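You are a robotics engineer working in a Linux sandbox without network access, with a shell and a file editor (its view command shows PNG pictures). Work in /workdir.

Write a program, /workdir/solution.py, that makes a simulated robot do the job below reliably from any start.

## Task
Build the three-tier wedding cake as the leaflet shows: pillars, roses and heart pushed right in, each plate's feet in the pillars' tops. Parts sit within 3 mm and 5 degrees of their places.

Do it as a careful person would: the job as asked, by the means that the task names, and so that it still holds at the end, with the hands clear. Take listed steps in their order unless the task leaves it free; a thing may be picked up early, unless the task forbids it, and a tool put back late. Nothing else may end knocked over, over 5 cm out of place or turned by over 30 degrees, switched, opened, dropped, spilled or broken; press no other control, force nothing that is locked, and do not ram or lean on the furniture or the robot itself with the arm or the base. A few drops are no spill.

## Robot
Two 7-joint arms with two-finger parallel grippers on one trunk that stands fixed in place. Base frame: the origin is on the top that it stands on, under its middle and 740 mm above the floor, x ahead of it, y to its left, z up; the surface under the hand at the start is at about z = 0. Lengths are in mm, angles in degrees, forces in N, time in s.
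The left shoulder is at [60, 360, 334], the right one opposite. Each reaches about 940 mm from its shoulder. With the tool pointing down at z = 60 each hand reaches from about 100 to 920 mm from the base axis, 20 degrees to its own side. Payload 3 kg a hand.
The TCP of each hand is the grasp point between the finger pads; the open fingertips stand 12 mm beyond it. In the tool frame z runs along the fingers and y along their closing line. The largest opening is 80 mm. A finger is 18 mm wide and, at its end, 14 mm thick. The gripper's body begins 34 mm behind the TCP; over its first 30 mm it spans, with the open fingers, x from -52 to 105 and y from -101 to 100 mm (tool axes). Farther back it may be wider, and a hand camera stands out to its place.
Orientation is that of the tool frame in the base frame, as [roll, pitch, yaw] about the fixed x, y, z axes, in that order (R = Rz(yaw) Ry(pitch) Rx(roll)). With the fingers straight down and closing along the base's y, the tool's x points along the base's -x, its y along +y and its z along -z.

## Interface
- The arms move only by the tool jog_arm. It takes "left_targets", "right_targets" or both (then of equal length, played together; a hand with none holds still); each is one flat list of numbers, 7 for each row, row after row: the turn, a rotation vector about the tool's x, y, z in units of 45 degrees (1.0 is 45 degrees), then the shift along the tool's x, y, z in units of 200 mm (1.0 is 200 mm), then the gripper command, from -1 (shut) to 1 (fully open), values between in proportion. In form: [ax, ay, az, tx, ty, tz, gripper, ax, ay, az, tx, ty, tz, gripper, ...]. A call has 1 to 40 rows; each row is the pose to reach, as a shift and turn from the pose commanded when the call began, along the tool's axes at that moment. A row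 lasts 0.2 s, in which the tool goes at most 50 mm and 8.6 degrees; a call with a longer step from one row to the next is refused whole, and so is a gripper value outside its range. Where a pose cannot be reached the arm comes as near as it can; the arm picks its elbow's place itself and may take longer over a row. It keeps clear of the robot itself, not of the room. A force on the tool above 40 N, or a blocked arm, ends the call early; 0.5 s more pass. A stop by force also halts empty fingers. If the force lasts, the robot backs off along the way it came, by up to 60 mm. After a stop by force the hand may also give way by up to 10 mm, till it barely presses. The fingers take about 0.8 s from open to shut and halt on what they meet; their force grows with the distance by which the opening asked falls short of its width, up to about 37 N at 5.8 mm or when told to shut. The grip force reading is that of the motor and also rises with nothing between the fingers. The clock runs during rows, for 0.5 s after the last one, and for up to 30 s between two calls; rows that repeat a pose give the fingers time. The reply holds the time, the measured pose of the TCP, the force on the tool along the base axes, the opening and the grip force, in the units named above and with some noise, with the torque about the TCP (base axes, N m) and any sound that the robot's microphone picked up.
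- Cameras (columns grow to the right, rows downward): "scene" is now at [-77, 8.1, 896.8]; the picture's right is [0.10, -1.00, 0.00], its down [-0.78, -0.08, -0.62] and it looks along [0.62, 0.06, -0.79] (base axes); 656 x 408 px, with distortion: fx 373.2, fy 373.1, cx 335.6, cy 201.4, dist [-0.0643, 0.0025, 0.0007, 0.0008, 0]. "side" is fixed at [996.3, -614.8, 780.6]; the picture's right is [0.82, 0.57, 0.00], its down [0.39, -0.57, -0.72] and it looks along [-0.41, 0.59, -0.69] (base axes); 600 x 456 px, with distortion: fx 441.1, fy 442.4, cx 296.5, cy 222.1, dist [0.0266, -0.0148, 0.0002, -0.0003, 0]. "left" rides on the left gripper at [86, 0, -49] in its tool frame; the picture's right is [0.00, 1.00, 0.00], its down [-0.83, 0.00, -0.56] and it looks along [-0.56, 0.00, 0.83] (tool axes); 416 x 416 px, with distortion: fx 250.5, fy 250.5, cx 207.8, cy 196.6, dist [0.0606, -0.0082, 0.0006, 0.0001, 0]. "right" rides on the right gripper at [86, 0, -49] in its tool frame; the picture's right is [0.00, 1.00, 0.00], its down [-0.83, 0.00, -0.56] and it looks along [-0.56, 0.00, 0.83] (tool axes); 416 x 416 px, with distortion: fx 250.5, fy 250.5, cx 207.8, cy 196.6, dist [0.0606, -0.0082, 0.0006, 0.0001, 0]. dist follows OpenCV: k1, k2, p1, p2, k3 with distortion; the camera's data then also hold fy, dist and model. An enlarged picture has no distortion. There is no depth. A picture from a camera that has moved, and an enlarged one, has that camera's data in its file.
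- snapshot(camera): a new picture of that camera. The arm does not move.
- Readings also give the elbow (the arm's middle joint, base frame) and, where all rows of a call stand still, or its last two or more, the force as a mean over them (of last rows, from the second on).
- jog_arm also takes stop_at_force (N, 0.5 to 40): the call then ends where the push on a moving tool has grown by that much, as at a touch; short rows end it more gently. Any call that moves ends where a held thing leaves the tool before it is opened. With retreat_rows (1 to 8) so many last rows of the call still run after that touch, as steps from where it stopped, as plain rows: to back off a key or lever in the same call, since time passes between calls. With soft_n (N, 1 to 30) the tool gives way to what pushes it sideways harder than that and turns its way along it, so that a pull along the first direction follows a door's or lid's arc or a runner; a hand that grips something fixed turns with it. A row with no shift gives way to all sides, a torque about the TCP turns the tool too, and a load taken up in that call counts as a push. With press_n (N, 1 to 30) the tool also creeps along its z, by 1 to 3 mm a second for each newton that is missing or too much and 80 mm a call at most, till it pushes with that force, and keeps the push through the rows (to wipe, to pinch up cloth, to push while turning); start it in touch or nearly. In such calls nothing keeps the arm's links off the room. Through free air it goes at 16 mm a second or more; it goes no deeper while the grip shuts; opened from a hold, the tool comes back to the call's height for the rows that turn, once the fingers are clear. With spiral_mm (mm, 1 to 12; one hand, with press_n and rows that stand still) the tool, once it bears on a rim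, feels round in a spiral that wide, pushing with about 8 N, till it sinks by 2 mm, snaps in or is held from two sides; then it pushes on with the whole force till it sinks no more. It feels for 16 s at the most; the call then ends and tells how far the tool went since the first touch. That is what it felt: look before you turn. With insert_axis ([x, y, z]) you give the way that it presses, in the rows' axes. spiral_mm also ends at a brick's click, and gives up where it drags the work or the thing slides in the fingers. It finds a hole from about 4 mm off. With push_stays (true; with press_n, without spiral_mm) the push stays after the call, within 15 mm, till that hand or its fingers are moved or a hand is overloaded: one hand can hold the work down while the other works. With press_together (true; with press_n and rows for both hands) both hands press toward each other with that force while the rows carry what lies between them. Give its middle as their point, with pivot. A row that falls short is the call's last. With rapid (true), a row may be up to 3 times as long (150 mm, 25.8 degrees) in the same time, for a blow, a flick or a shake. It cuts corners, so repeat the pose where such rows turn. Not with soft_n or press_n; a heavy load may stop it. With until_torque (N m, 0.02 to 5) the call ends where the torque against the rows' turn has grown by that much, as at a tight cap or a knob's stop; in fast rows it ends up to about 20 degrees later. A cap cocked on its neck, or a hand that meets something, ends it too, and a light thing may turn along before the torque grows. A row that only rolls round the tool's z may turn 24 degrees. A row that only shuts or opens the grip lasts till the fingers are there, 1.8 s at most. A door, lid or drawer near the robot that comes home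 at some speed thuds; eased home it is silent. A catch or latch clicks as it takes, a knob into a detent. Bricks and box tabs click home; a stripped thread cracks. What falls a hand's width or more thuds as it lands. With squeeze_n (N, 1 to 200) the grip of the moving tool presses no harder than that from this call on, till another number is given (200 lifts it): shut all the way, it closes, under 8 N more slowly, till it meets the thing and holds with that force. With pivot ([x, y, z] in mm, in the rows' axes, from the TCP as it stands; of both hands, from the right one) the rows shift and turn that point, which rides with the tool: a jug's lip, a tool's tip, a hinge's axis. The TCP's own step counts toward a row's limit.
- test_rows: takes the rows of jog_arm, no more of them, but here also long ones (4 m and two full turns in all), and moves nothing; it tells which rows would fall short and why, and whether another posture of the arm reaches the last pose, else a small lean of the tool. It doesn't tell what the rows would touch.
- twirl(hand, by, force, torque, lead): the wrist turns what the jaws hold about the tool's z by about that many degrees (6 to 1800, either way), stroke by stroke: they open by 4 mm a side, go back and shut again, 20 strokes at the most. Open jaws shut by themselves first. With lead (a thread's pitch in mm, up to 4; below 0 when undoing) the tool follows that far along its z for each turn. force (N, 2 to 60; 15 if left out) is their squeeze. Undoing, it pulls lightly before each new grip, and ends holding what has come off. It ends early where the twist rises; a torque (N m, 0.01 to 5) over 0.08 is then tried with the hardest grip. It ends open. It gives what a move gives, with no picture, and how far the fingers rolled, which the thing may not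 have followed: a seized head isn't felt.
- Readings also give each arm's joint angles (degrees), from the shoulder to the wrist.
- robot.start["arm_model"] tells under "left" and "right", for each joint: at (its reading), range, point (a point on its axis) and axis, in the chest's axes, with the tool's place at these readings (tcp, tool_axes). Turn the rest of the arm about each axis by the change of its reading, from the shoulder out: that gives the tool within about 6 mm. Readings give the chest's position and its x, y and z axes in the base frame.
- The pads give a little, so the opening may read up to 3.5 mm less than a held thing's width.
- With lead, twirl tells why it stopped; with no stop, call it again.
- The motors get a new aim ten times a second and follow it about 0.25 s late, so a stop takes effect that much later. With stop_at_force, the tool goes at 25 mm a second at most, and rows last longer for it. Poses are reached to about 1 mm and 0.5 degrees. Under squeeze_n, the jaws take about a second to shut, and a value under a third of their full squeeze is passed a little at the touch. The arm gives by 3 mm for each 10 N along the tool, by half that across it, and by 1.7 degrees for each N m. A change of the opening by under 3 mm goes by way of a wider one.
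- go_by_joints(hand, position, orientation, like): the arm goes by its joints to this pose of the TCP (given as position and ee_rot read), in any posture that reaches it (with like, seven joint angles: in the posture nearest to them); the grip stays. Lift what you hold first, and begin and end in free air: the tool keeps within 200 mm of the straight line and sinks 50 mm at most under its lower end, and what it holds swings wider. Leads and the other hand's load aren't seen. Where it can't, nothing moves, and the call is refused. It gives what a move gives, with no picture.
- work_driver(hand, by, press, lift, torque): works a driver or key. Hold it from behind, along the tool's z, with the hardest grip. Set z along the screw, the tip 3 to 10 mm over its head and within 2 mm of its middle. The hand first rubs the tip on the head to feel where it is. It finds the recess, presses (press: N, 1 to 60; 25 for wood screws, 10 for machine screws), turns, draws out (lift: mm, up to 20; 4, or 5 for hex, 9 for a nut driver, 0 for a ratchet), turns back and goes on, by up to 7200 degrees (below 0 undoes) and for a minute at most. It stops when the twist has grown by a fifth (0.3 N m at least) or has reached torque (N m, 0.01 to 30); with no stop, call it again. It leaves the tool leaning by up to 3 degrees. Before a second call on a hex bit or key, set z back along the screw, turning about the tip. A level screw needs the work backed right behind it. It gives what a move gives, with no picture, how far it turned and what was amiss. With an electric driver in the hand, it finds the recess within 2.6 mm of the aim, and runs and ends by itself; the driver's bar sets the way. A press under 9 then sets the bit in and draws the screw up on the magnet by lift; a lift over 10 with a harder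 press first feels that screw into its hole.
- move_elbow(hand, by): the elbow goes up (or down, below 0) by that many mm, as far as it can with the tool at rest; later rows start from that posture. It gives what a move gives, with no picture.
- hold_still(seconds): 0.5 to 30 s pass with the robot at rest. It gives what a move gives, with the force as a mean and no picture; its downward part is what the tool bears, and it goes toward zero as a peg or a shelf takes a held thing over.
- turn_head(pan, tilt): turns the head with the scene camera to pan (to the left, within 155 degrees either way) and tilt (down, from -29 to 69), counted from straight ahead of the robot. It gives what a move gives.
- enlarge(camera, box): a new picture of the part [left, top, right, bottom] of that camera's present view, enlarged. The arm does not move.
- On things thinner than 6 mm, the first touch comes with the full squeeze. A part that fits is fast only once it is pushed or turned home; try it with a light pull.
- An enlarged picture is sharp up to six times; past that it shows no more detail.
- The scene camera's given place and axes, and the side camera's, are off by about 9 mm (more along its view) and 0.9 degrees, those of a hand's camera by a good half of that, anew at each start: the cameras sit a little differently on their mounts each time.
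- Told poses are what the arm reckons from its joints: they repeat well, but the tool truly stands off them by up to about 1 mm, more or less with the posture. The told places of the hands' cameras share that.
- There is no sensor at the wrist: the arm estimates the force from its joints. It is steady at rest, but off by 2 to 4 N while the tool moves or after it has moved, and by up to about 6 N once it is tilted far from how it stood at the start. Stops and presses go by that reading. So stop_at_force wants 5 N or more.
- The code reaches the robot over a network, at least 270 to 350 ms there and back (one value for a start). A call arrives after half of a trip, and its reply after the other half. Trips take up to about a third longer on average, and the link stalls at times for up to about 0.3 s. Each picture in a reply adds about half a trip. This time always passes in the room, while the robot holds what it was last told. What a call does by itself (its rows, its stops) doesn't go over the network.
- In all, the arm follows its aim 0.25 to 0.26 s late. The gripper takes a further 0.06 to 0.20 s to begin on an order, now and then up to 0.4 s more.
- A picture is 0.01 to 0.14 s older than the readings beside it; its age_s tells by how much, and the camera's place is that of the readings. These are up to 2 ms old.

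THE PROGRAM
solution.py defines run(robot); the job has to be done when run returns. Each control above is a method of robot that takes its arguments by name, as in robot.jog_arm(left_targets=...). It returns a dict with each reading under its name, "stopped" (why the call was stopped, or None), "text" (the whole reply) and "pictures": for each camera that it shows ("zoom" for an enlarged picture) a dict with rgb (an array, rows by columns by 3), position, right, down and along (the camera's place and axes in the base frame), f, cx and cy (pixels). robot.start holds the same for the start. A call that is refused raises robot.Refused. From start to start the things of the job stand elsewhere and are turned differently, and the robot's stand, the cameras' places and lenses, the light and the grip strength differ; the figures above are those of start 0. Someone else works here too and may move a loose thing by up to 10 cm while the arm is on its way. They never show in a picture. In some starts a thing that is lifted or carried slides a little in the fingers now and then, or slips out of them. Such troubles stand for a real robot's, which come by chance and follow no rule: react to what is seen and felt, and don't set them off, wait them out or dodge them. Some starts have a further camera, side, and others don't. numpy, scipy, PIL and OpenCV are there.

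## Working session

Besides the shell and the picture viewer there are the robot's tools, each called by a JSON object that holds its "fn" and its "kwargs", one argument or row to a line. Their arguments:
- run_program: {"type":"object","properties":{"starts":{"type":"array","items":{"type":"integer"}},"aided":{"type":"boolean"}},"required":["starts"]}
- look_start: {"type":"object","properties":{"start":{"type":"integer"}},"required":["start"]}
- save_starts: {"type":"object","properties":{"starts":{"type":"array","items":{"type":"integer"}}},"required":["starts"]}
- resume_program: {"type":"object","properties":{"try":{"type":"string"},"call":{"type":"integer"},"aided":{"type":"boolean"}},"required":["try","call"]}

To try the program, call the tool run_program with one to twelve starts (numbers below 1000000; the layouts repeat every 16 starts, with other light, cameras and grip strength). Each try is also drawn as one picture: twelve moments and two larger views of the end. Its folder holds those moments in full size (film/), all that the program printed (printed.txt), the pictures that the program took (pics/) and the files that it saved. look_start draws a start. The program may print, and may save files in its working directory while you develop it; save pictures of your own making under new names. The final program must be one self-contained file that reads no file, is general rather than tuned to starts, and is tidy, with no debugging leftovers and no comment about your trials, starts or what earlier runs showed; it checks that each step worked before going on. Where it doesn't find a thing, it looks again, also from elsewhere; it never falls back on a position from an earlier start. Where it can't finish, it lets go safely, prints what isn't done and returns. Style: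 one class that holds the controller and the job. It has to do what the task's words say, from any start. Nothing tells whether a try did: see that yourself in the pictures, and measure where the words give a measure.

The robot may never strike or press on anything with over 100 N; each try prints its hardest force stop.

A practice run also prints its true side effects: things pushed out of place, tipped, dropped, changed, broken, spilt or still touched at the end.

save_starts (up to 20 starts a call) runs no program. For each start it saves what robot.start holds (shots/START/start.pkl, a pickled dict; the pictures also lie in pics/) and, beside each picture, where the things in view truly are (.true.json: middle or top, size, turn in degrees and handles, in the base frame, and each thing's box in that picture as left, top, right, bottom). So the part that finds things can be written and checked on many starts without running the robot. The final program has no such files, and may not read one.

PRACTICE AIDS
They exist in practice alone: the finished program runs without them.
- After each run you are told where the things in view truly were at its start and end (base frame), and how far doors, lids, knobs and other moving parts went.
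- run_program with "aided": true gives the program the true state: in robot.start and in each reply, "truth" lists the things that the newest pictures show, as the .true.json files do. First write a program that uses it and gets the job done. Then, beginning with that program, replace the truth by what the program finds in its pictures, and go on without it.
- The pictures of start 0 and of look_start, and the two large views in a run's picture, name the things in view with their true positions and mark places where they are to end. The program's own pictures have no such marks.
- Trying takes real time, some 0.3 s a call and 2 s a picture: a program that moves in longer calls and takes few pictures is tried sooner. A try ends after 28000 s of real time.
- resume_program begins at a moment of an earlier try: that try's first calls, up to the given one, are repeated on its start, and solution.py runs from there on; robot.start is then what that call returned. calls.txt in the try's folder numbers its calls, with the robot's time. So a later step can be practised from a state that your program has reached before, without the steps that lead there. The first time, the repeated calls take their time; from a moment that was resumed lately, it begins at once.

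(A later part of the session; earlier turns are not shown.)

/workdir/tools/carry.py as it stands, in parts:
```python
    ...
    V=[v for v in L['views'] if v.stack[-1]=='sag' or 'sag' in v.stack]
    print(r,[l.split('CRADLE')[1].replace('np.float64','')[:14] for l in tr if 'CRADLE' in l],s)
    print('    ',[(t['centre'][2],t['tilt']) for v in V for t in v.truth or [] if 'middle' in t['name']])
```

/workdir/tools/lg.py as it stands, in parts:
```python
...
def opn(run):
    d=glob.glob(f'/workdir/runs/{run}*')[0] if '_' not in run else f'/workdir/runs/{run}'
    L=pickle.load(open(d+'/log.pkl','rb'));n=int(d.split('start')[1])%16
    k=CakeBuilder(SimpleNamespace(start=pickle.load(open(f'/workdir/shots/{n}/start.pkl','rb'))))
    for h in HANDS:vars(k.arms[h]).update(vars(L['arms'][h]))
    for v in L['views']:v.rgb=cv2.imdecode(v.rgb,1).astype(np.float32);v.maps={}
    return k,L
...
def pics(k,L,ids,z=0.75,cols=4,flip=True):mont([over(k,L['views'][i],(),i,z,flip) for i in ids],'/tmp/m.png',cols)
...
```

```bash
cd /workdir && grep -v "photo" runs/021_start122/trace.txt | grep -B14 -A8 "met something" | cut -c1-260;  grep -v "photo" runs/021_start117/trace.txt | grep -m1 -B12 -A3 "no free way" | sed 's/np.float64//g;s/array//g' | cut -c1-200; grep "fit" runs/021_start111/trace.txt | head -8 | cut -c1-150
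```

```text
354/495 #180  fit 75 insert tall pillar [74, 75] q 0.35 [640.3   8.2  51.8] t0.6 y30.0 d [ 1.2 -0.4 -0.2] a0.6
354/495 #180 ADD tall pillar [639.1   8.8  52. ] t0.0 y30.0 placed
354/496 #180 TAKE right tall pillar [ 652.5 -139.9   15.1] t91.4 y-161.5 None slope 20.05 room 9.90
362/502 #181   . jog r 28 [ 581.6 -140.7  239.6] t159.8 y-72.1 lag [0.61 0.11] F [0.1 1.2 1.2] gap 71.00 0.00 
364/503 #182   . jog r 4 [ 581.2 -140.2  148.9] t159.8 y-72.2 lag [0.41 0.18] F [-0.3 -0.2  2. ] gap 71.00 0.00 
364/505 #183  fit 76 refit tall pillar [76] q 0.90 [ 652.5 -139.8   16.3] t92.8 y-161.6 d [-0.   0.   1.3] a2.4
366/507 #184   . jog r 3 [ 579.8 -140.3   73.9] t160.1 y-72.4 lag [0.83 0.24] F [-0.8  0.6  2.6] gap 71.00 0.00 
366/508 #185  fit 77 refit tall pillar [76, 77] q 0.90 [ 652.7 -139.8   15.5] t92.4 y-161.6 d [ 0.2 -0.  -0.8] a2.7
368/509 #186   . jog r 2 [ 584.8 -148.4   49.4] t159.8 y-72.7 lag [0.55 0.11] F [-0.9 -1.4  2.4] gap 71.00 0.00 
370/511 #187   . jog r 6 [ 588.  -155.1   31.4] t159.8 y-72.7 lag [0.51 0.38] F [ 1.  -0.2  2.5] gap 71.00 0.10 
372/515 #188   . jog r 4 [ 587.9 -155.    31.5] t159.8 y-72.3 lag [0.37 0.17] F [ 0.2 -0.7  1.8] gap 59.50 11.10 
376/521 #189   . jog r 3 [ 587.3 -154.9   92. ] t159.8 y-72.3 lag [0.61 0.17] F [-0.4 -0.2  0.4] gap 59.50 10.80 
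376/521 #189 SET DOWN right
379/525 #190   . jog r 13 [ 605.  -246.9  161.3] t167.3 y-50.7 lag [206.87  40.71] F [-0.7 -0.6  1.6] gap 30.80 0.00 STOP stopped in row 7 (right hand): the held thing left the tool; the commanded pose is now the measured one
379/525 #190 SETBACK the right hand met something on its way
379/525 #190 RECOVER
380/527 #191   . jog r 1 [ 605.1 -243.6  161.4] t167.3 y-50.5 lag [3.3 0.2] F [0.7 0.2 1.5] gap 70.50 0.10 
382/528 #192   . jog r 2 [ 605.1 -243.6  161.4] t167.3 y-50.5 lag [3.3 0.2] F [ 0.3 -0.3  1.6] gap 70.50 0.00 
382/528 #192  park left
387/533 #193   . jog l 24 [339.1 529.8 419.5] t179.7 y180.0 lag [1.07 0.3 ] F [ 0.9  0.9 -0.9] gap 45.50 0.00 
390/535 #194   . jog r 9 [ 607.6 -151.4  390.6] t146.1 y-59.8 lag [2.59 0.43] F [ 0.1 -0.6  1.2] gap 70.50 0.00 
390/540 #196  fit 83 take_stock tall pillar [79] q 0.12 [758.3 166.    6.5] t83.2 y-94.4 d [ 5.   0.5 -7. ] a9.9
390/541 #197  fit 84 take_stock tall pillar [80] q 0.08 [750.3  76.4  18.1] t96.2 y87.5 d [ 3.7 -1.   4.6] a7.6
335/475 #175   . jog r 4 [567.   49.7 174.1] t179.9 y-90.4 lag [0.68 0.2 ] F [-1.4  0.1 -1.6] gap 17.90 11.90 
335/477 #177  offset right [-0.28  0.3   0.  ]
335/477 #177  offset left [-0.59 -0.55  0.  ]
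335/478 #177  fit 63 gauge tall pillar [76, 77] q 0.30 [567.1  51.   96.6] t0.1 y27.6 d [ 0.1  0.8 -0.6] a1.8
341/484 #178   . jog r 19 [567.7  49.3 128.8] t179.9 y-90.4 lag [0.41 0.25] F [ 0.7  0.1 -0.7] gap 17.90 11.50 
342/487 #179   . jog r 1 [567.6  49.2 128.7] t179.9 y-90.4 lag [0.3  0.25] F [ 0.7  0.1 -0.9] gap 33.00 0.00 
344/489 #180   . jog r 5 [567.6  49.4 188.7] t179.9 y-90.4 lag [0.45 0.25] F [ 0.7  0.5 -0.9] gap 33.00 0.00 
344/491 #182  offset right None
344/491 #182  offset left None
344/491 #182  fit 64 insert tall pillar [78, 79] q 0.37 [567.4  51.5  51.7] t0.8 y29.8 d [ 0.4  1.  -0.3] a0.8
344/491 #182 ADD tall pillar [567.3  50.1  52. ] t0.0 y29.8 placed
344/491 #182  park left
344/492 #182 SETBACK there is no free way for the left hand
344/492 #182 RECOVER
344/492 #182  park left
344/492 #182 SETBACK there is no free way for the left hand
19/25 #8  fit 0 take_stock bottom tier [3] q 0.27 [628.6 130.2  88. ] t0.0 y180.0 d [ 0.3 -0.8  0. ] a0.0
65/82 #28  fit 1 take_stock bottom tier [13] q 0.22 [613.5 -20.1  88. ] t0.0 y180.0 d [ 2.  -0.1  0. ] a0.0
88/113 #43  fit 2 take_stock bottom tier [21] q 0.39 [644.9 198.3  88. ] t0.0 y180.0 d [ 0.9 -1.1  0. ] a0.0
88/115 #44  fit 3 take_stock bottom tier [22] q 0.27 [871.5  69.6  88. ] t0.0 y180.0 d [-0.6  2.8  0. ] a0.0
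100/130 #51  fit 4 take_stock bottom tier [26] q 0.29 [628.3 130.4  88. ] t0.0 y180.0 d [-0.3 -1.3  0. ] a0.0
146/188 #75  fit 5 take_stock bottom tier [38] q 0.40 [604.6  52.1  88. ] t0.0 y180.0 d [-1.2  3.7  0. ] a0.0
163/211 #86  fit 6 take_stock bottom tier [44] q 0.37 [645.2 199.2  88. ] t0.0 y180.0 d [ 1.4 -0.9  0. ] a0.0
174/225 #93  fit 7 take_stock bottom tier [48] q 0.30 [627.7 130.3  88. ] t0.0 y180.0 d [-1.  -0.3  0. ] a0.0
```

```bash
cd /workdir && grep -v "photo" runs/021_start122/trace.txt | awk '/met something/{f=1} f' | grep -v "take_stock\|park" | cut -c1-170 | sed -n 5,32p; PYTHONPATH=$PYTHONPATH:tools python3 -c "
from lg import *
k,L=opn('021_start122')
last=None
for v in L['views']:
    s=[(t['name'][:8],t['centre'],t['tilt']) for t in v.truth or [] if 'top cake' in t['name'] or 'narrow' in t['name']]
    s=[x for x in s if x[0][:3]=='top']
    if s and s!=last:print(v.n,v.call,v.stack[-3:],s);last=s
ids=[76,77,78]+[v.n for v in L['views'] if v.n>78 and ('study' in v.stack or 'take' in v.stack)][:7]
print(ids);pics(k,L,ids,0.7,5)
"
```

```text
387/533 #193   . jog l 24 [339.1 529.8 419.5] t179.7 y180.0 lag [1.07 0.3 ] F [ 0.9  0.9 -0.9] gap 45.50 0.00 
390/535 #194   . jog r 9 [ 607.6 -151.4  390.6] t146.1 y-59.8 lag [2.59 0.43] F [ 0.1 -0.6  1.2] gap 70.50 0.00 
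397/545 #198   . jog l 16 [625.6 254.9 397. ] t145.5 y89.5 lag [0.96 0.29] F [-0.8  0.9 -1.3] gap 45.50 0.10 
400/550 #200   . jog r 6 [ 473.9 -292.2  415.5] t170.9 y-59.8 lag [3.27 0.29] F [ 0.7 -0.6  1.3] gap 70.50 0.10 
404/555 #202   . jog l 12 [684.1 102.1 336.7] t145.8 y29.3 lag [1.06 0.2 ] F [-0.7  2.4 -1.6] gap 45.50 0.00 
417/575 #206   . jog l 11 [442.9  88.7 335.6] t145.4 y59.6 lag [1.62 0.4 ] F [ 0.8  1.3 -1.8] gap 45.50 0.10 
417/587 #208 ADD tall pillar [ 657.9 -159.3   12.5] t89.9 y-164.5 
426/591 #209   . jog r 11 [ 624.6 -200.   184.4] t171.0 y-59.9 lag [4.02 0.31] F [-1.4  0.4  2.8] gap 70.50 0.00 
433/598 #211   . jog r 27 [ 560.9 -177.7  181.5] t175.6 y-170.0 lag [3.91 0.2 ] F [ 0.4 -0.9  0.3] gap 70.50 0.10 
433/599 #212  fit 100 study top tier [88, 89] q 0.79 [ 581.5 -233.    85. ] t0.0 y180.0 d [0.1 0.  0. ] a0.0
433/600 #212  fit 101 study tall pillar [88, 89] q 0.64 [ 658.6 -157.5   13.5] t90.9 y-163.3 d [0.8 1.8 1. ] a4.6
433/600 #212  fit 102 study tall pillar [88, 89] q 0.64 [ 658.5 -157.6   13.4] t90.9 y-163.4 d [ 0.1 -0.1 -0.1] a2.5
433/600 #212  fit 103 study tall pillar [88, 89] q 0.65 [ 658.6 -157.5   13.4] t91.0 y-163.3 d [ 0.   0.1 -0.1] a3.5
433/600 #212  fit 104 study tall pillar [88, 89] q 0.14 [ 563.9 -178.6   14.6] t93.9 y8.8 d [-3.4 -0.5  1.1] a7.3
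433/600 #212  fit 105 study tall pillar [88, 89] q 0.13 [ 568.  -188.9   27.9] t102.7 y22.6 d [ 2.9 -6.5 14.4] a16.7
433/600 #212  fit 106 study tall pillar [88, 89] q 0.03 [ 561.6 -186.3   -6.4] t0.0 y0.0 d [-7.2 -4.1 -6.4] a0.0
433/600 #212  fit 107 study tall pillar [88, 89] q 0.04 [ 566.5 -185.6   -8.2] t4.7 y-3.4 d [ 4.8  0.7 -1.8] a5.7
433/600 #212 ADD tall pillar [ 658.6 -157.5   13.4] t91.0 y-163.3 
433/601 #212 TAKE right tall pillar [ 658.6 -157.5   13.4] t91.0 y-163.3 None slope 35.01 room 2.44
442/607 #213   . jog l 27 [339.5 529.6 419.9] t179.9 y179.7 lag [0.65 0.33] F [1.  0.1 0.4] gap 45.50 0.10 
446/611 #214   . jog r 17 [ 584.4 -137.2  140.9] t145.2 y-73.8 lag [4.16 0.4 ] F [-1.3 -0.1  1.7] gap 70.50 0.10 
446/613 #215  fit 108 refit tall pillar [90] q 0.62 [ 658.7 -157.5   14. ] t91.7 y-163.3 d [ 0.1 -0.   0.5] a2.2
448/614 #216   . jog r 3 [ 583.4 -141.3   64.8] t145.1 y-74.9 lag [4.36 0.35] F [-0.7 -2.7  2. ] gap 70.50 0.00 
448/616 #217  fit 109 refit tall pillar [90, 91] q 0.65 [ 658.7 -157.5   14. ] t91.5 y-163.2 d [ 0.  0. -0.] a1.6
450/617 #218   . jog r 2 [ 587.8 -154.9   44.8] t145.0 y-73.9 lag [4.49 0.3 ] F [-0.8 -0.3  1. ] gap 70.50 0.10 
452/620 #219   . jog r 7 [ 592.5 -166.1   28.1] t144.9 y-74.5 lag [4.32 0.28] F [-0.1 -0.9  2.6] gap 70.50 0.00 
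454/623 #220   . jog r 4 [ 592.4 -166.1   28. ] t144.9 y-74.5 lag [4.29 0.28] F [-0.3 -1.2  2.8] gap 59.50 10.40 
458/629 #221   . jog r 3 [ 592.  -166.1   89.3] t144.9 y-74.5 lag [4.31 0.28] F [ 0.5 -0.7  0.6] gap 59.50 10.30 
0 2 ['orient', 'scan', 'look'] [('top cake', [581.0, -233.0, 57.0], 0)]
92 229 ['scan', 'study', 'look'] [('top cake', [600.0, -304.0, 39.0], 21)]
[76, 77, 78, 88, 89, 90, 91, 92, 93, 94]
```

View /tmp/m.png

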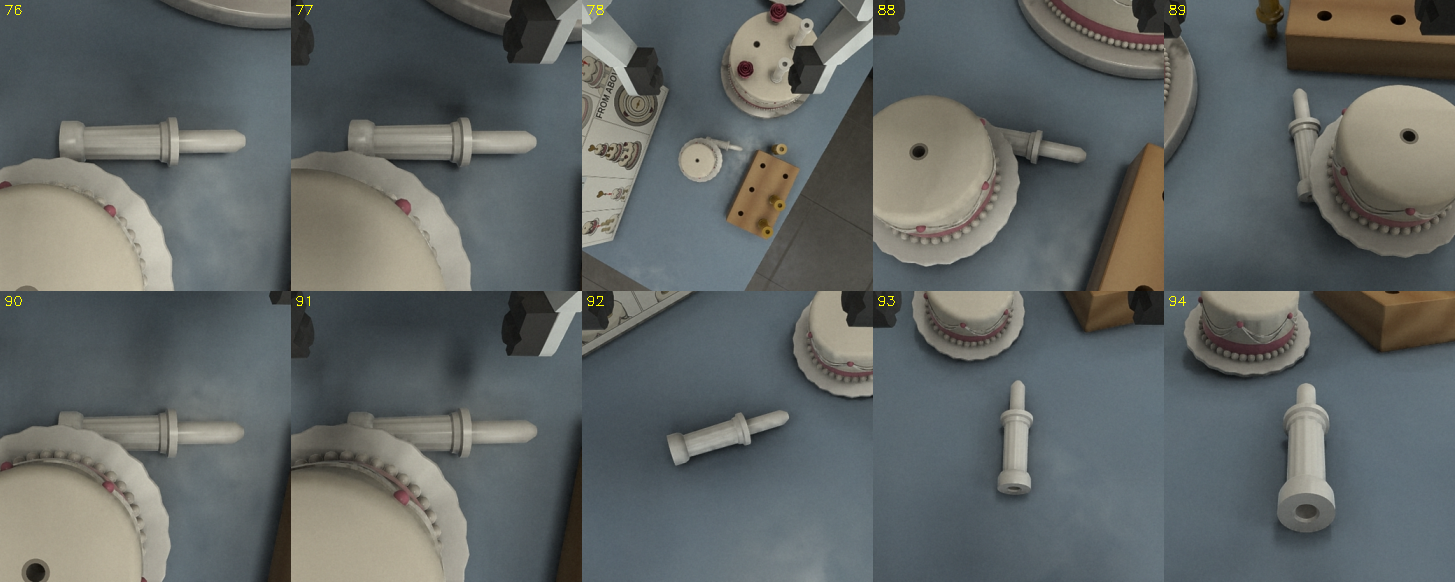

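```bash
cd /workdir && grep -v "photo" runs/021_start122/trace.txt | awk '/#221 /{f=1} f' | grep -v "take_stock\|park\| fit" | cut -c1-200 | sed -n 1,16p; grep -v photo runs/021_start122/trace.txt | grep "DRAG\|stroke\|SETB" | head -8| cut -c1-150;  echo; grep -v "photo" runs/021_start104/trace.txt | grep -A9 "TAKE.*None" | grep -v " fit" | cut -c1-150 | tail -8;grep -v "photo" runs/021_start104/trace.txt | grep -A7 "SET DOWN" | grep -v " fit" | cut -c1-150; grep -v "photo" runs/021_start110/trace.txt | grep -B7 -A1 "fingers missed\|no room to take" | cut -c1-250
```

```text
458/629 #221   . jog r 3 [ 592.  -166.1   89.3] t144.9 y-74.5 lag [4.31 0.28] F [ 0.5 -0.7  0.6] gap 59.50 10.30 
458/629 #221 SET DOWN right
462/636 #222   . jog r 14 [ 614.4 -450.4  169.6] t174.8 y-12.1 lag [3.02 0.1 ] F [0.6 2.4 1.2] gap 59.50 10.50 
464/638 #223   . jog r 3 [ 614.8 -449.4  112.6] t174.8 y-12.1 lag [4.09 0.1 ] F [0.  0.5 3.4] gap 59.50 11.00 
465/640 #224   . jog r 3 [ 615.  -449.5   53. ] t174.8 y-12.1 lag [3.98 0.1 ] F [-0.3  0.7  1.8] gap 59.50 10.70 
468/644 #225   . jog r 8 [ 614.3 -452.7   33.1] t174.8 y-12.1 lag [4.68 0.2 ] F [-0.1  1.2  1.9] gap 59.50 10.50 
470/646 #226   . jog r 1 [ 614.4 -453.2   33.2] t174.8 y-12.1 lag [4.21 0.2 ] F [-0.4  1.8  1.1] gap 70.50 0.20 
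471/648 #227   . jog r 5 [ 608.5 -453.4   93.1] t174.8 y-12.1 lag [3.85 0.2 ] F [-0.2  1.3  0.3] gap 70.50 0.00 
471/648 #227 ADD tall pillar [ 629.6 -388.9   13.5] t91.0 y-102.0 
473/649 #228   . jog r 4 [ 649.  -454.4  183.9] t170.7 y-29.9 lag [3.35 0.08] F [-1.1  1.2  0.9] gap 70.50 0.10 
478/655 #230   . jog r 18 [ 611.  -484.1  180.7] t175.8 y-99.9 lag [3.39 0.08] F [ 0.6  0.5 -0.3] gap 70.50 0.00 
478/657 #231 ADD tall pillar [ 629.4 -388.9   14.2] t90.6 y-101.8 
478/658 #231 TAKE right tall pillar [ 629.4 -388.9   14.2] t90.6 y-101.8 (62, 3.6, 17.5) slope 28.63 room 10
482/661 #232   . jog r 6 [ 610.5 -479.9  130.3] t151.0 y-101.9 lag [3.44 0.38] F [-2.3  1.4  1.7] gap 32.50 0.10 
484/665 #234   . jog r 3 [ 609.1 -482.9   57.2] t152.3 y-101.8 lag [4.18 0.21] F [-0.2  1.7  1.5] gap 32.50 0.00 
484/666 #235 SETBACK there is no room to take the tall pillar this way
115/163 #60 DRAG [ 712.8 -124.9   14.3] t90.4 y-162.4 [-61.95 -19.66   0.  ]
115/163 #60  stroke ('right', '[ 626.1 -148.5   38.3] t171.0 y-100.1', 7)
115/164 #60  stroke ('right', '[ 645.6 -142.3   38.7] t171.0 y-120.3', 6)
379/525 #190 SETBACK the right hand met something on its way
484/666 #235 SETBACK there is no room to take the tall pillar this way
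767/1109 #357 SETBACK the top tier is not where it should be
862/1255 #418 SETBACK no top tier was found
870/1262 #420 SETBACK the top tier is not where it should be

206/262 #87 TAKE left short pillar [758.9 -14.3  15.1] t91.8 y85.4 None slope 5.32 room 6.20
215/270 #88   . jog l 27 [768.6  37.9 153.4] t174.5 y-4.8 lag [0.76 0.22] F [-0.7  0.6 -0.9] gap 56.20 0.10 
217/271 #89   . go_ l 0 [768.8  37.6 153.2] t174.6 y-4.6 lag [0.48 0.21] F [-0.4 -1.2  1.2] gap 56.20 0.00 
219/275 #91   . jog l 3 [769.8  40.   76.6] t174.0 y-4.3 lag [0.47 0.23] F [-1.1 -0.6 -0.6] gap 56.20 0.00 
221/277 #93   . jog l 2 [766.4  37.9  51.2] t173.8 y-4.9 lag [0.68 0.27] F [ 0.9 -0.8  0.3] gap 56.20 0.00 
223/279 #94   . jog l 6 [764.7  37.8  32.3] t173.8 y-4.3 lag [0.29 0.22] F [-0.6  0.4  0.5] gap 56.20 0.00 
225/282 #95   . jog l 4 [764.8  37.8  32.4] t173.8 y-4.3 lag [0.29 0.22] F [-0.7  0.5  0.5] gap 44.60 11.50 
228/286 #96   . jog l 3 [764.6  37.7  85. ] t173.8 y-4.3 lag [0.39 0.22] F [-0.8  0.1  0.3] gap 44.60 11.60 
228/286 #96 SET DOWN left
237/300 #97   . jog l 36 [554.9 540.  169.7] t175.0 y167.8 lag [0.41 0.15] F [-1.8 -1.3 -0.1] gap 44.60 11.40 
238/303 #98   . jog l 3 [555.1 539.9 113.1] t175.0 y167.7 lag [0.51 0.23] F [-0.1  0.  -1.4] gap 44.60 11.70 
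240/304 #99   . jog l 3 [555.2 540.3  53.5] t175.0 y167.7 lag [0.16 0.23] F [-1.5 -0.5 -0.3] gap 44.60 11.70 
242/308 #100   . jog l 8 [555.1 540.1  33.3] t175.0 y168.2 lag [0.29 0.23] F [-1.7  0.5 -2.4] gap 44.60 11.60 
244/310 #101   . jog l 1 [555.1 539.9  33.3] t175.0 y168.2 lag [0.31 0.23] F [-1.6  0.6 -2.3] gap 55.40 0.00 
245/311 #102   . jog l 5 [549.2 539.3  93. ] t174.8 y168.2 lag [0.95 0.07] F [-1.2 -1.2 -1.4] gap 55.40 0.00 
245/311 #102 ADD short pillar [567.3 589.6  13.5] t91.0 y-102.0 
328/425 #171   . jog r 3 [ 743.8 -320.   129.3] t176.9 y-72.2 lag [1.03 0.2 ] F [-0.8  1.2  1.2] gap 32.80 0.00 
328/426 #172  fit 84 refit tall pillar [73, 74] q 0.81 [ 741.  -314.2    7.5] t3.2 y18.4 d [-0.2  0.1 -0.6] a0.8
330/427 #173   . jog r 2 [ 742.7 -319.9  103.5] t176.9 y-72.2 lag [1.59 0.19] F [0.2 0.3 2. ] gap 32.80 0.00 
332/429 #174   . jog r 6 [ 742.8 -317.7   84.4] t176.9 y-72.7 lag [1.23 0.42] F [-0.7 -0.5  0.1] gap 32.80 0.00 
335/433 #175   . jog r 4 [ 742.7 -317.6   84.3] t176.9 y-72.7 lag [1.08 0.36] F [-0.3 -0.6 -0.3] gap 0.00 32.00 
336/434 #176   . jog r 1 [ 742.7 -317.6   84.3] t176.9 y-72.7 lag [1.08 0.36] F [-0.4  0.   0. ] gap 33.00 0.00 
338/436 #177   . jog r 5 [ 743.9 -320.7  144.3] t176.9 y-72.7 lag [1.08 0.36] F [ 0.5  0.6 -0.2] gap 33.00 0.10 
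338/436 #177 SETBACK the fingers missed the tall pillar
338/436 #177 RECOVER
--
501/638 #248  fit 127 study tall pillar [96, 97] q 0.30 [ 425.1 -548.2    7.8] t86.2 y80.0 d [-2.1  0.2 -5.7] a5.1
501/638 #248  fit 128 study tall pillar [96, 97] q 0.31 [ 424.3 -547.8    7.1] t85.9 y79.4 d [ 2.8 -0.7 -6.4] a5.7
501/638 #248  fit 129 study tall pillar [96, 97] q 0.20 [ 437.1 -516.4   15.5] t92.7 y87.1 d [-1.5 -0.3  2. ] a3.7
501/638 #248 ADD tall pillar [ 449.  -418.5   14.1] t91.9 y-101.0 
501/639 #248 TAKE right tall pillar [ 449.  -418.5   14.1] t91.9 y-101.0 (np.int64(-42), 8, 17.5) slope 49.91 room 10
509/647 #249   . jog r 25 [ 427.7 -530.   121.2] t130.3 y79.1 lag [0.5  0.23] F [-0.1  1.5  1.3] gap 33.00 0.10 
509/648 #250  fit 130 refit tall pillar [98] q 0.99 [ 449.1 -419.1   15.4] t93.4 y-101.2 d [ 0.1 -0.6  1.3] a1.5
509/648 #250 SETBACK there is no room to take the tall pillar this way
509/648 #250 RECOVER
```

```bash
cd /workdir && wc -l src/*.py && cat build.sh && ls tools runs
```

```text
  139 src/a_head.py
  108 src/b_kinds.py
  320 src/c_motion.py
  146 src/d_look.py
  173 src/e_fit.py
  144 src/f_find.py
  312 src/g_pegs.py
  229 src/h_tiers.py
   56 src/i_job.py
    4 src/z_run.py
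 1631 total
#!/bin/bash
cd /workdir
if [ "$1" = dev ]; then cat src/[a-y]_*.py tools/dev.py $2 > solution.py; else cat src/[a-z]_*.py > solution.py; fi
python3 -m py_compile solution.py && wc -l solution.py
runs:
002_start0
003_start6
004_start6
005_start6
006_start6
007_start6
008_start6
009_start6
010_start6
011_start0
011_start14
011_start8
012_start0
012_start14
012_start20
012_start31
012_start8
013_start14
014_start0
014_start20
014_start24
014_start26
015_start6
016_start0
016_start1
017_start0
018_start0
019_start1
019_start14
019_start3
019_start8
020_start8
021_start104
021_start110
021_start111
021_start114
021_start117
021_start122

tools:
base.py
carry.py
dev.py
e2.py
fake.py
fake2.py
kin.py
lg.py
lib.py
mkresume.py
mont.py
off.py
randlie.py
sub.py
sum.sh
```

```bash
cd /workdir && cat src/a_head.py src/b_kinds.py
```

```text
"""Builds the three-tier wedding cake: roses, tall pillars, middle tier, short pillars, top tier, heart.

Lengths are in mm and angles in degrees. Poses are 4x4 matrices in a world frame whose z = 0 is the table top.
A peg part's frame has its origin at the peg's tip and z along the part; a tier's frame lies in the middle of its
top, with x toward one of its pillars or feet.
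"""
from itertools import combinations, islice, product
from types import SimpleNamespace

import cv2
import numpy as np
from scipy.optimize import least_squares
from scipy.spatial.transform import Rotation


def frame(at=(0, 0, 0), yaw=0, pitch=0, roll=0):
    pose = np.eye(4)
    pose[:3, :3] = Rotation.from_euler("xyz", [roll, pitch, yaw], degrees=True).as_matrix()
    pose[:3, 3] = at
    return pose


def twist(motion):
    """Poses from rows of [shift, rotation vector in degrees]."""
    motion = np.asarray(motion, float)
    poses = np.zeros(motion.shape[:-1] + (4, 4))
    poses[..., :3, :3] = Rotation.from_rotvec(np.radians(motion[..., 3:6])).as_matrix()
    poses[..., :3, 3] = motion[..., :3]
    poses[..., 3, 3] = 1
    return poses


def moved(pose, by):
    pose = pose.copy()
    pose[:3, 3] += by
    return pose


def carry(pose, points):
    """Points given in a frame (or in each of a stack of frames), expressed in the frame's parent."""
    return np.asarray(points, float) @ np.swapaxes(pose[..., :3, :3], -1, -2) + pose[..., None, :3, 3]


def turn_between(a, b):
    """The rotation vector, in degrees about the axes of a, that turns a into b."""
    return np.degrees(Rotation.from_matrix(a[:3, :3].T @ b[:3, :3]).as_rotvec())


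def apart(a, b):
    return norm(a[:3, 3] - b[:3, 3]), norm(turn_between(a, b))


def line(a, b, step=45, turn=8):
    """Evenly spaced poses after a, up to and with b."""
    shift, angle = apart(a, b)
    parts = np.arange(1, max(1, int(np.ceil(max(shift / step, angle / turn)))) + 1)[:, None]
    motion = np.r_[(inv(a) @ b)[:3, 3], turn_between(a, b)]
    return list(a @ twist(motion * parts / len(parts)))


def glide(a, b):
    """Closely spaced poses after a, up to and with b, on a straight line that begins and ends slowly."""
    parts = np.linspace(0, 1, int(6 + 1.1 * np.sqrt(apart(a, b)[0]) + apart(a, b)[1] / 8))[1:, None]
    return list(a @ twist(np.r_[(inv(a) @ b)[:3, 3], turn_between(a, b)] * parts ** 2 * (3 - 2 * parts)))


def spun(pose, toward):
    """The pose turned about its own z until its x points as nearly as it can in a direction."""
    return pose @ frame(yaw=heading(np.asarray(toward) @ pose[:3, :3]))


def tilt(pose):
    """The angle between a frame's z and the vertical."""
    return np.degrees(np.arccos(np.clip(pose[2, 2], -1, 1)))


def heading(vector):
    return np.degrees(np.arctan2(vector[1], vector[0]))


def wrap(angle, period=360):
    return (angle + period / 2) % period - period / 2


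def ring(radius, count, z=0, start=0):
    angles = np.radians(start + np.arange(count) * 360 / count)
    return np.c_[radius * np.cos(angles), radius * np.sin(angles), np.full(count, z)]


def lattice(*axes):
    return np.stack(np.meshgrid(*axes, indexing="ij"), -1).reshape(-1, len(axes)).astype(float)


def shell(low, high, spacing, margin):
    """Points over the faces of a box, each with the margin that it has to keep from obstacles."""
    points = lattice(*[np.linspace(a, b, int(np.ceil((b - a) / spacing)) + 1) for a, b in zip(low, high)])
    points = points[((points == low) | (points == high)).any(1)]
    return np.c_[points, np.full(len(points), margin)]


def box(pose, half):
    return SimpleNamespace(into=inv(pose), half=np.array(half, float), round=False, pad=0)


def drum(pose, radius, low, high, pad=0):
    return SimpleNamespace(into=inv(pose @ frame((0, 0, (low + high) / 2))), round=True, pad=pad,
                           half=np.array([radius, (high - low) / 2]))


def distance(solid, points):
    """The signed distance of points from a box or drum."""
    local = np.abs(carry(solid.into, points))
    if solid.round:
        local = np.c_[np.hypot(local[:, 0], local[:, 1]), local[:, 2]]
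    out = local - solid.half
    return np.sqrt((np.maximum(out, 0) ** 2).sum(1)) + np.minimum(out.max(1), 0) - solid.pad


norm, inv = np.linalg.norm, np.linalg.inv
HANDS = ("left", "right")
OTHER = {"left": "right", "right": "left"}
SIDE = {"left": 1, "right": -1}
UP = np.array([0.0, 0.0, 1.0])
DOWN = np.diag([-1.0, 1.0, -1.0, 1.0])
TABLE = box(frame((500, 0, -100)), (2000, 2000, 100))
TABLE_TOP = box(frame((510, 40, 0)), (335, 600, 500))
WALL = box(frame((500, 1190, 0)), (2000, 500, 2000))
NEAR_SIDE = box(frame((200, 0, 140)), (200, 600, 140))

# The gripper in its tool frame: palm, housing, side box, camera, flange and its handle, and one finger.
PALM = np.concatenate([shell(*part) for part in [
    ((-21, -100, -50), (21, 100, -34), 13, 3), ((-30, -103, -110), (30, 103, -55), 19, 4),
    ((-53, -19, -84), (-29, 19, -44), 13, 3), ((72, -16, -84), (108, 16, -48), 12, 4),
    ((-42, -42, -185), (42, 42, -110), 21, 6), ((-30, -98, -160), (30, 98, -110), 25, 6)]])
FINGER = np.concatenate([shell((-9, 0, -6), (9, 13.5, 12.3), 6.5, 1), shell((-10, 10, -34), (10, 25, -20), 8, 1.5)])
PAD_MIDDLE = 3.6
# Spheres round the forearm: distance back from the wrist, offset to the inner side, radius.
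FOREARM = np.array([(0, -10, 50), (0, 40, 48), (0, 88, 48), (50, 100, 42), (100, 100, 42), (150, 75, 45),
                    (200, 35, 55), (250, 0, 62), (310, 0, 62), (380, 0, 65)], float)


def turned(*profile, at=(0, 0, 0)):
    """A convex solid of revolution about z from pairs of height and radius, as its corner points."""
    return np.concatenate([ring(radius, 20 if radius < 30 else 48, z) for z, radius in profile]) + at


def slab(pose, half):
    return carry(pose, lattice(*[(-size, size) for size in half]))


def kind(name, colour, pieces, solids, stances, **more):
    """What is known of a sort of thing: convex pieces for its outline, solids for its bulk, the ways it can rest."""
    chance = np.random.default_rng(0)
    sizes = np.array([np.sort(np.ptp(piece, axis=0))[1:].prod() for piece in pieces])
    chosen = [pieces[i] for i in chance.choice(len(pieces), 60, p=sizes / sizes.sum())]
    core = np.array([chance.dirichlet((0.7, 0.7, 0.7)) @ chance.choice(piece, 3, replace=False) for piece in chosen])
    bulk = np.concatenate([piece[::max(len(piece) // 16, 1)] for piece in pieces])
    _, width, length = np.sort(np.ptp(np.concatenate(pieces), axis=0))
    return SimpleNamespace(**{"faces": [], "grips": [], "count": 1, "sure": 0.3, "round": False, "peg": 0, **more}, name=name,
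                           colour=colour, pieces=pieces, solids=solids, stances=stances, core=core, width=width,
                           length=length, middle=core.mean(0), bulk=np.c_[bulk, np.ones(len(bulk))])


def grips_across(height, width, opening, spins, leans=(0, 15, 30, 42, 52, 62, 75, 90), cost=0, final=True):
    """Grips across a part's axis at this height, with the tool leaning from that axis by more or less.

    The part can be put in with the grips that have a family; those of one family differ only by a turn about it.
    """
    return [SimpleNamespace(tool=frame((0, 0, height), spin, lean) @ DOWN @ frame((0, 0, -depth)), width=width,
                            opening=opening, family=(lean, depth, width) if final else None,
                            cost=cost + 0.6 * min(abs(lean), 90) + 4 * (depth - PAD_MIDDLE))
            for spin, depth, lean in product(spins, (PAD_MIDDLE, 8), sorted({*leans, *np.negative(leans)}))]


def peg_part(name, colour, pieces, peg, lying, **more):
    """A part with a peg: it stands in its block or on its tip, or it lies with its tip at a height and a slope."""
    solids = [drum(np.eye(4), np.hypot(*piece[:, :2].T).max(), piece[:, 2].min(), piece[:, 2].max()) for piece in pieces]
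    stances = [frame((0, 0, z), yaw) for z in (BLOCK_HEIGHT - peg, 0) for yaw in range(0, 1 if more["round"] else 180, 12)]
    stances += [frame((0, 0, lying[0]), yaw, 0, lying[1]) for yaw in range(0, 360, 12)]
    return kind(name, colour, pieces, solids, stances, peg=peg, **more)


def pillar(name, colour, peg, height, **more):
    pieces = [turned((0, 3), (6, 5.9), (peg, 5.9)), turned((peg, 13), (peg + 4.5, 13)),
              turned((peg + 4.5, 10.5), (peg + 8.5, 10.5)), turned((peg + 8.5, 9), (height - 11, 9)),
              turned((height - 12, 9), (height - 8, 12), (height, 12))]
    grips = grips_across(height - 23, 17.5, 33, SPINS)
    grips += grips_across(height - 23, 17.5, 33, SPINS, (105, 120, 135), final=False)
    grips += grips_across(peg - 14, 11.8, 26, SPINS, (45, 60, 75, 90, 105, 120, 135), cost=20, final=False)
    grips += [SimpleNamespace(tool=frame((0, 0, (peg + height) / 2), spin, 0, roll) @ frame((0, 0, -19.5)), family=None,
                              width=height - peg, opening=height - peg + 11, cost=110)
              for spin, roll in product(range(0, 360, 5), (90, -90))]
    return peg_part(name, colour, pieces, peg, (13.5, 91), faces=[ring(4.6, 20, height)], height=height, count=3,
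                    round=True, grips=grips, squeeze=12, **more)


def tier(name, radius, height, plate, top, sockets, feet=0, base=4, **more):
    """A cake of this radius and height on a plate; top is the height of its top where it waits."""
    pieces = [turned((-height, radius), (-4.5, radius), (0, radius - 3)), turned((-height - base, plate), (-height, plate))]
    solids = [drum(np.eye(4), radius + 1, -height, 0), drum(np.eye(4), plate, -height - base, -height)]
    stances = [frame((0, 0, top), 180)]
    if feet:
        pieces += [turned((-FOOT, 2.3), (0, 3.2), at=at) for at in ring(feet, 3, -height - base)]
        stances.append(frame((0, 0, height + base + FOOT), 180))
    return kind(name, "pale", pieces, solids, stances, radius=radius, plate=plate, top=top, height=height + base,
                sockets=sockets, round=True, sure=0.5, **more)


def block(name, half):
    return kind(name, "wood", [slab(frame(), half)], [box(frame(), half)],
                [frame((0, 0, half[2]), yaw) for yaw in range(0, 180, 6)], faces=[slab(frame(), half)[1::2]])


BLOCK_HEIGHT, RISER_HEIGHT, FOOT, SPINS = 44, 36, 7, range(0, 360, 15)
TALL_SEATS, ROSE_SEATS, SHORT_SEATS, HEART_SEAT = ring(48, 3), ring(79, 3, start=60), ring(32, 3), np.zeros((1, 3))
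BOTTOM = tier("bottom tier", 100, 76, 122, 88, np.r_[TALL_SEATS, ROSE_SEATS], base=12, bores=[7.7] * 3 + [4.9] * 3)
MIDDLE = tier("middle tier", 65, 55, 79, 95, SHORT_SEATS, feet=48, riser=52, bores=[7.7] * 3)
TOP = tier("top tier", 38.5, 45, 53.5, 85, HEART_SEAT, feet=32, riser=39, bores=[4.9], squeeze=4.5, grips=[
    SimpleNamespace(tool=frame((0, 0, -15), yaw) @ DOWN, width=70, opening=80, cost=0) for yaw in range(0, 360, 60)])
TALL = pillar("tall pillar", "pale", 36, 96, tier=BOTTOM, seats=TALL_SEATS, sure=0.45)
SHORT = pillar("short pillar", "gold", 28, 73, tier=MIDDLE, seats=SHORT_SEATS)
ROSE = peg_part("rose", "rose", [turned((0, 1.5), (3, 3), (22, 3)), turned((22, 8), (27, 9)),
                                 turned((27, 9), (35, 14.5), (43, 16.6), (47, 14), (49, 8))],
                22, (3, 72), tier=BOTTOM, seats=ROSE_SEATS, count=3, round=True, squeeze=12,
                grips=grips_across(41, 32, 45, SPINS))
HALF_HEART = np.r_[turned((-2.75, 12.5), (2.75, 12.5))[:, [0, 2, 1]] + (11.5, 0, 62.5), [(0, -2.75, 36), (0, 2.75, 36)]]
HEART = peg_part("heart", "gold", [turned((0, 1.5), (3, 3), (40, 3)), turned((22, 8), (25, 8), (27, 4)),
                                   HALF_HEART, HALF_HEART * (-1, 1, 1)],
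                 22, (10, 95), tier=TOP, seats=HEART_SEAT, round=False, squeeze=12,
                 grips=grips_across(59, 5, 24, (0, 180)) + grips_across(62, 48, 60, (90, 270), cost=40))
PILLAR_BLOCK = block("pillar block", (95, 55, BLOCK_HEIGHT / 2))
FLOWER_BLOCK = block("flower block", (125, 30, BLOCK_HEIGHT / 2))
BOARD = frame((30, 0, 133), 0, -26.5), (1.5, 210, 148.5)
LEAFLET = kind("leaflet", "pale", [slab(*BOARD)], [box(*BOARD), box(frame((-55, 0, 100)), (45, 160, 100))],
               [frame(yaw=yaw) for yaw in range(-45, 46, 5)])
KINDS = BOTTOM, MIDDLE, LEAFLET, TOP, PILLAR_BLOCK, FLOWER_BLOCK, ROSE, SHORT, HEART, TALL

HOVER = 25  # how high over its place a thing is first looked at
CRADLE_GAP = 60  # the opening of the fingers that hold the middle tier's plate between their sides
CLEAR, SNUG = 10, -8  # how far off its rim those fingers stand before and while they hold it
RIBBON = -44  # the height of the middle of the ribbon round the middle tier
# Where to look for things: hand, point, slants, range and directions of view; first the whole table, then closer.
ANY_WAY = range(0, 360, 30)
STATIONS = [("right", (630, -190, 0), (0, 12), 480, ANY_WAY), ("left", (620, 300, 0), (0, 12), 480, ANY_WAY),
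            ("right", (420, -200, 80), (25, 10), 440, range(120, 250, 30))]
STATIONS += [("left" if y > 0 else "right", (x, y, 0), (slant, 12), 420, ANY_WAY)
             for slant in (0, 25) for y in (130, -90, 380, -340) for x in (720, 460)]
```

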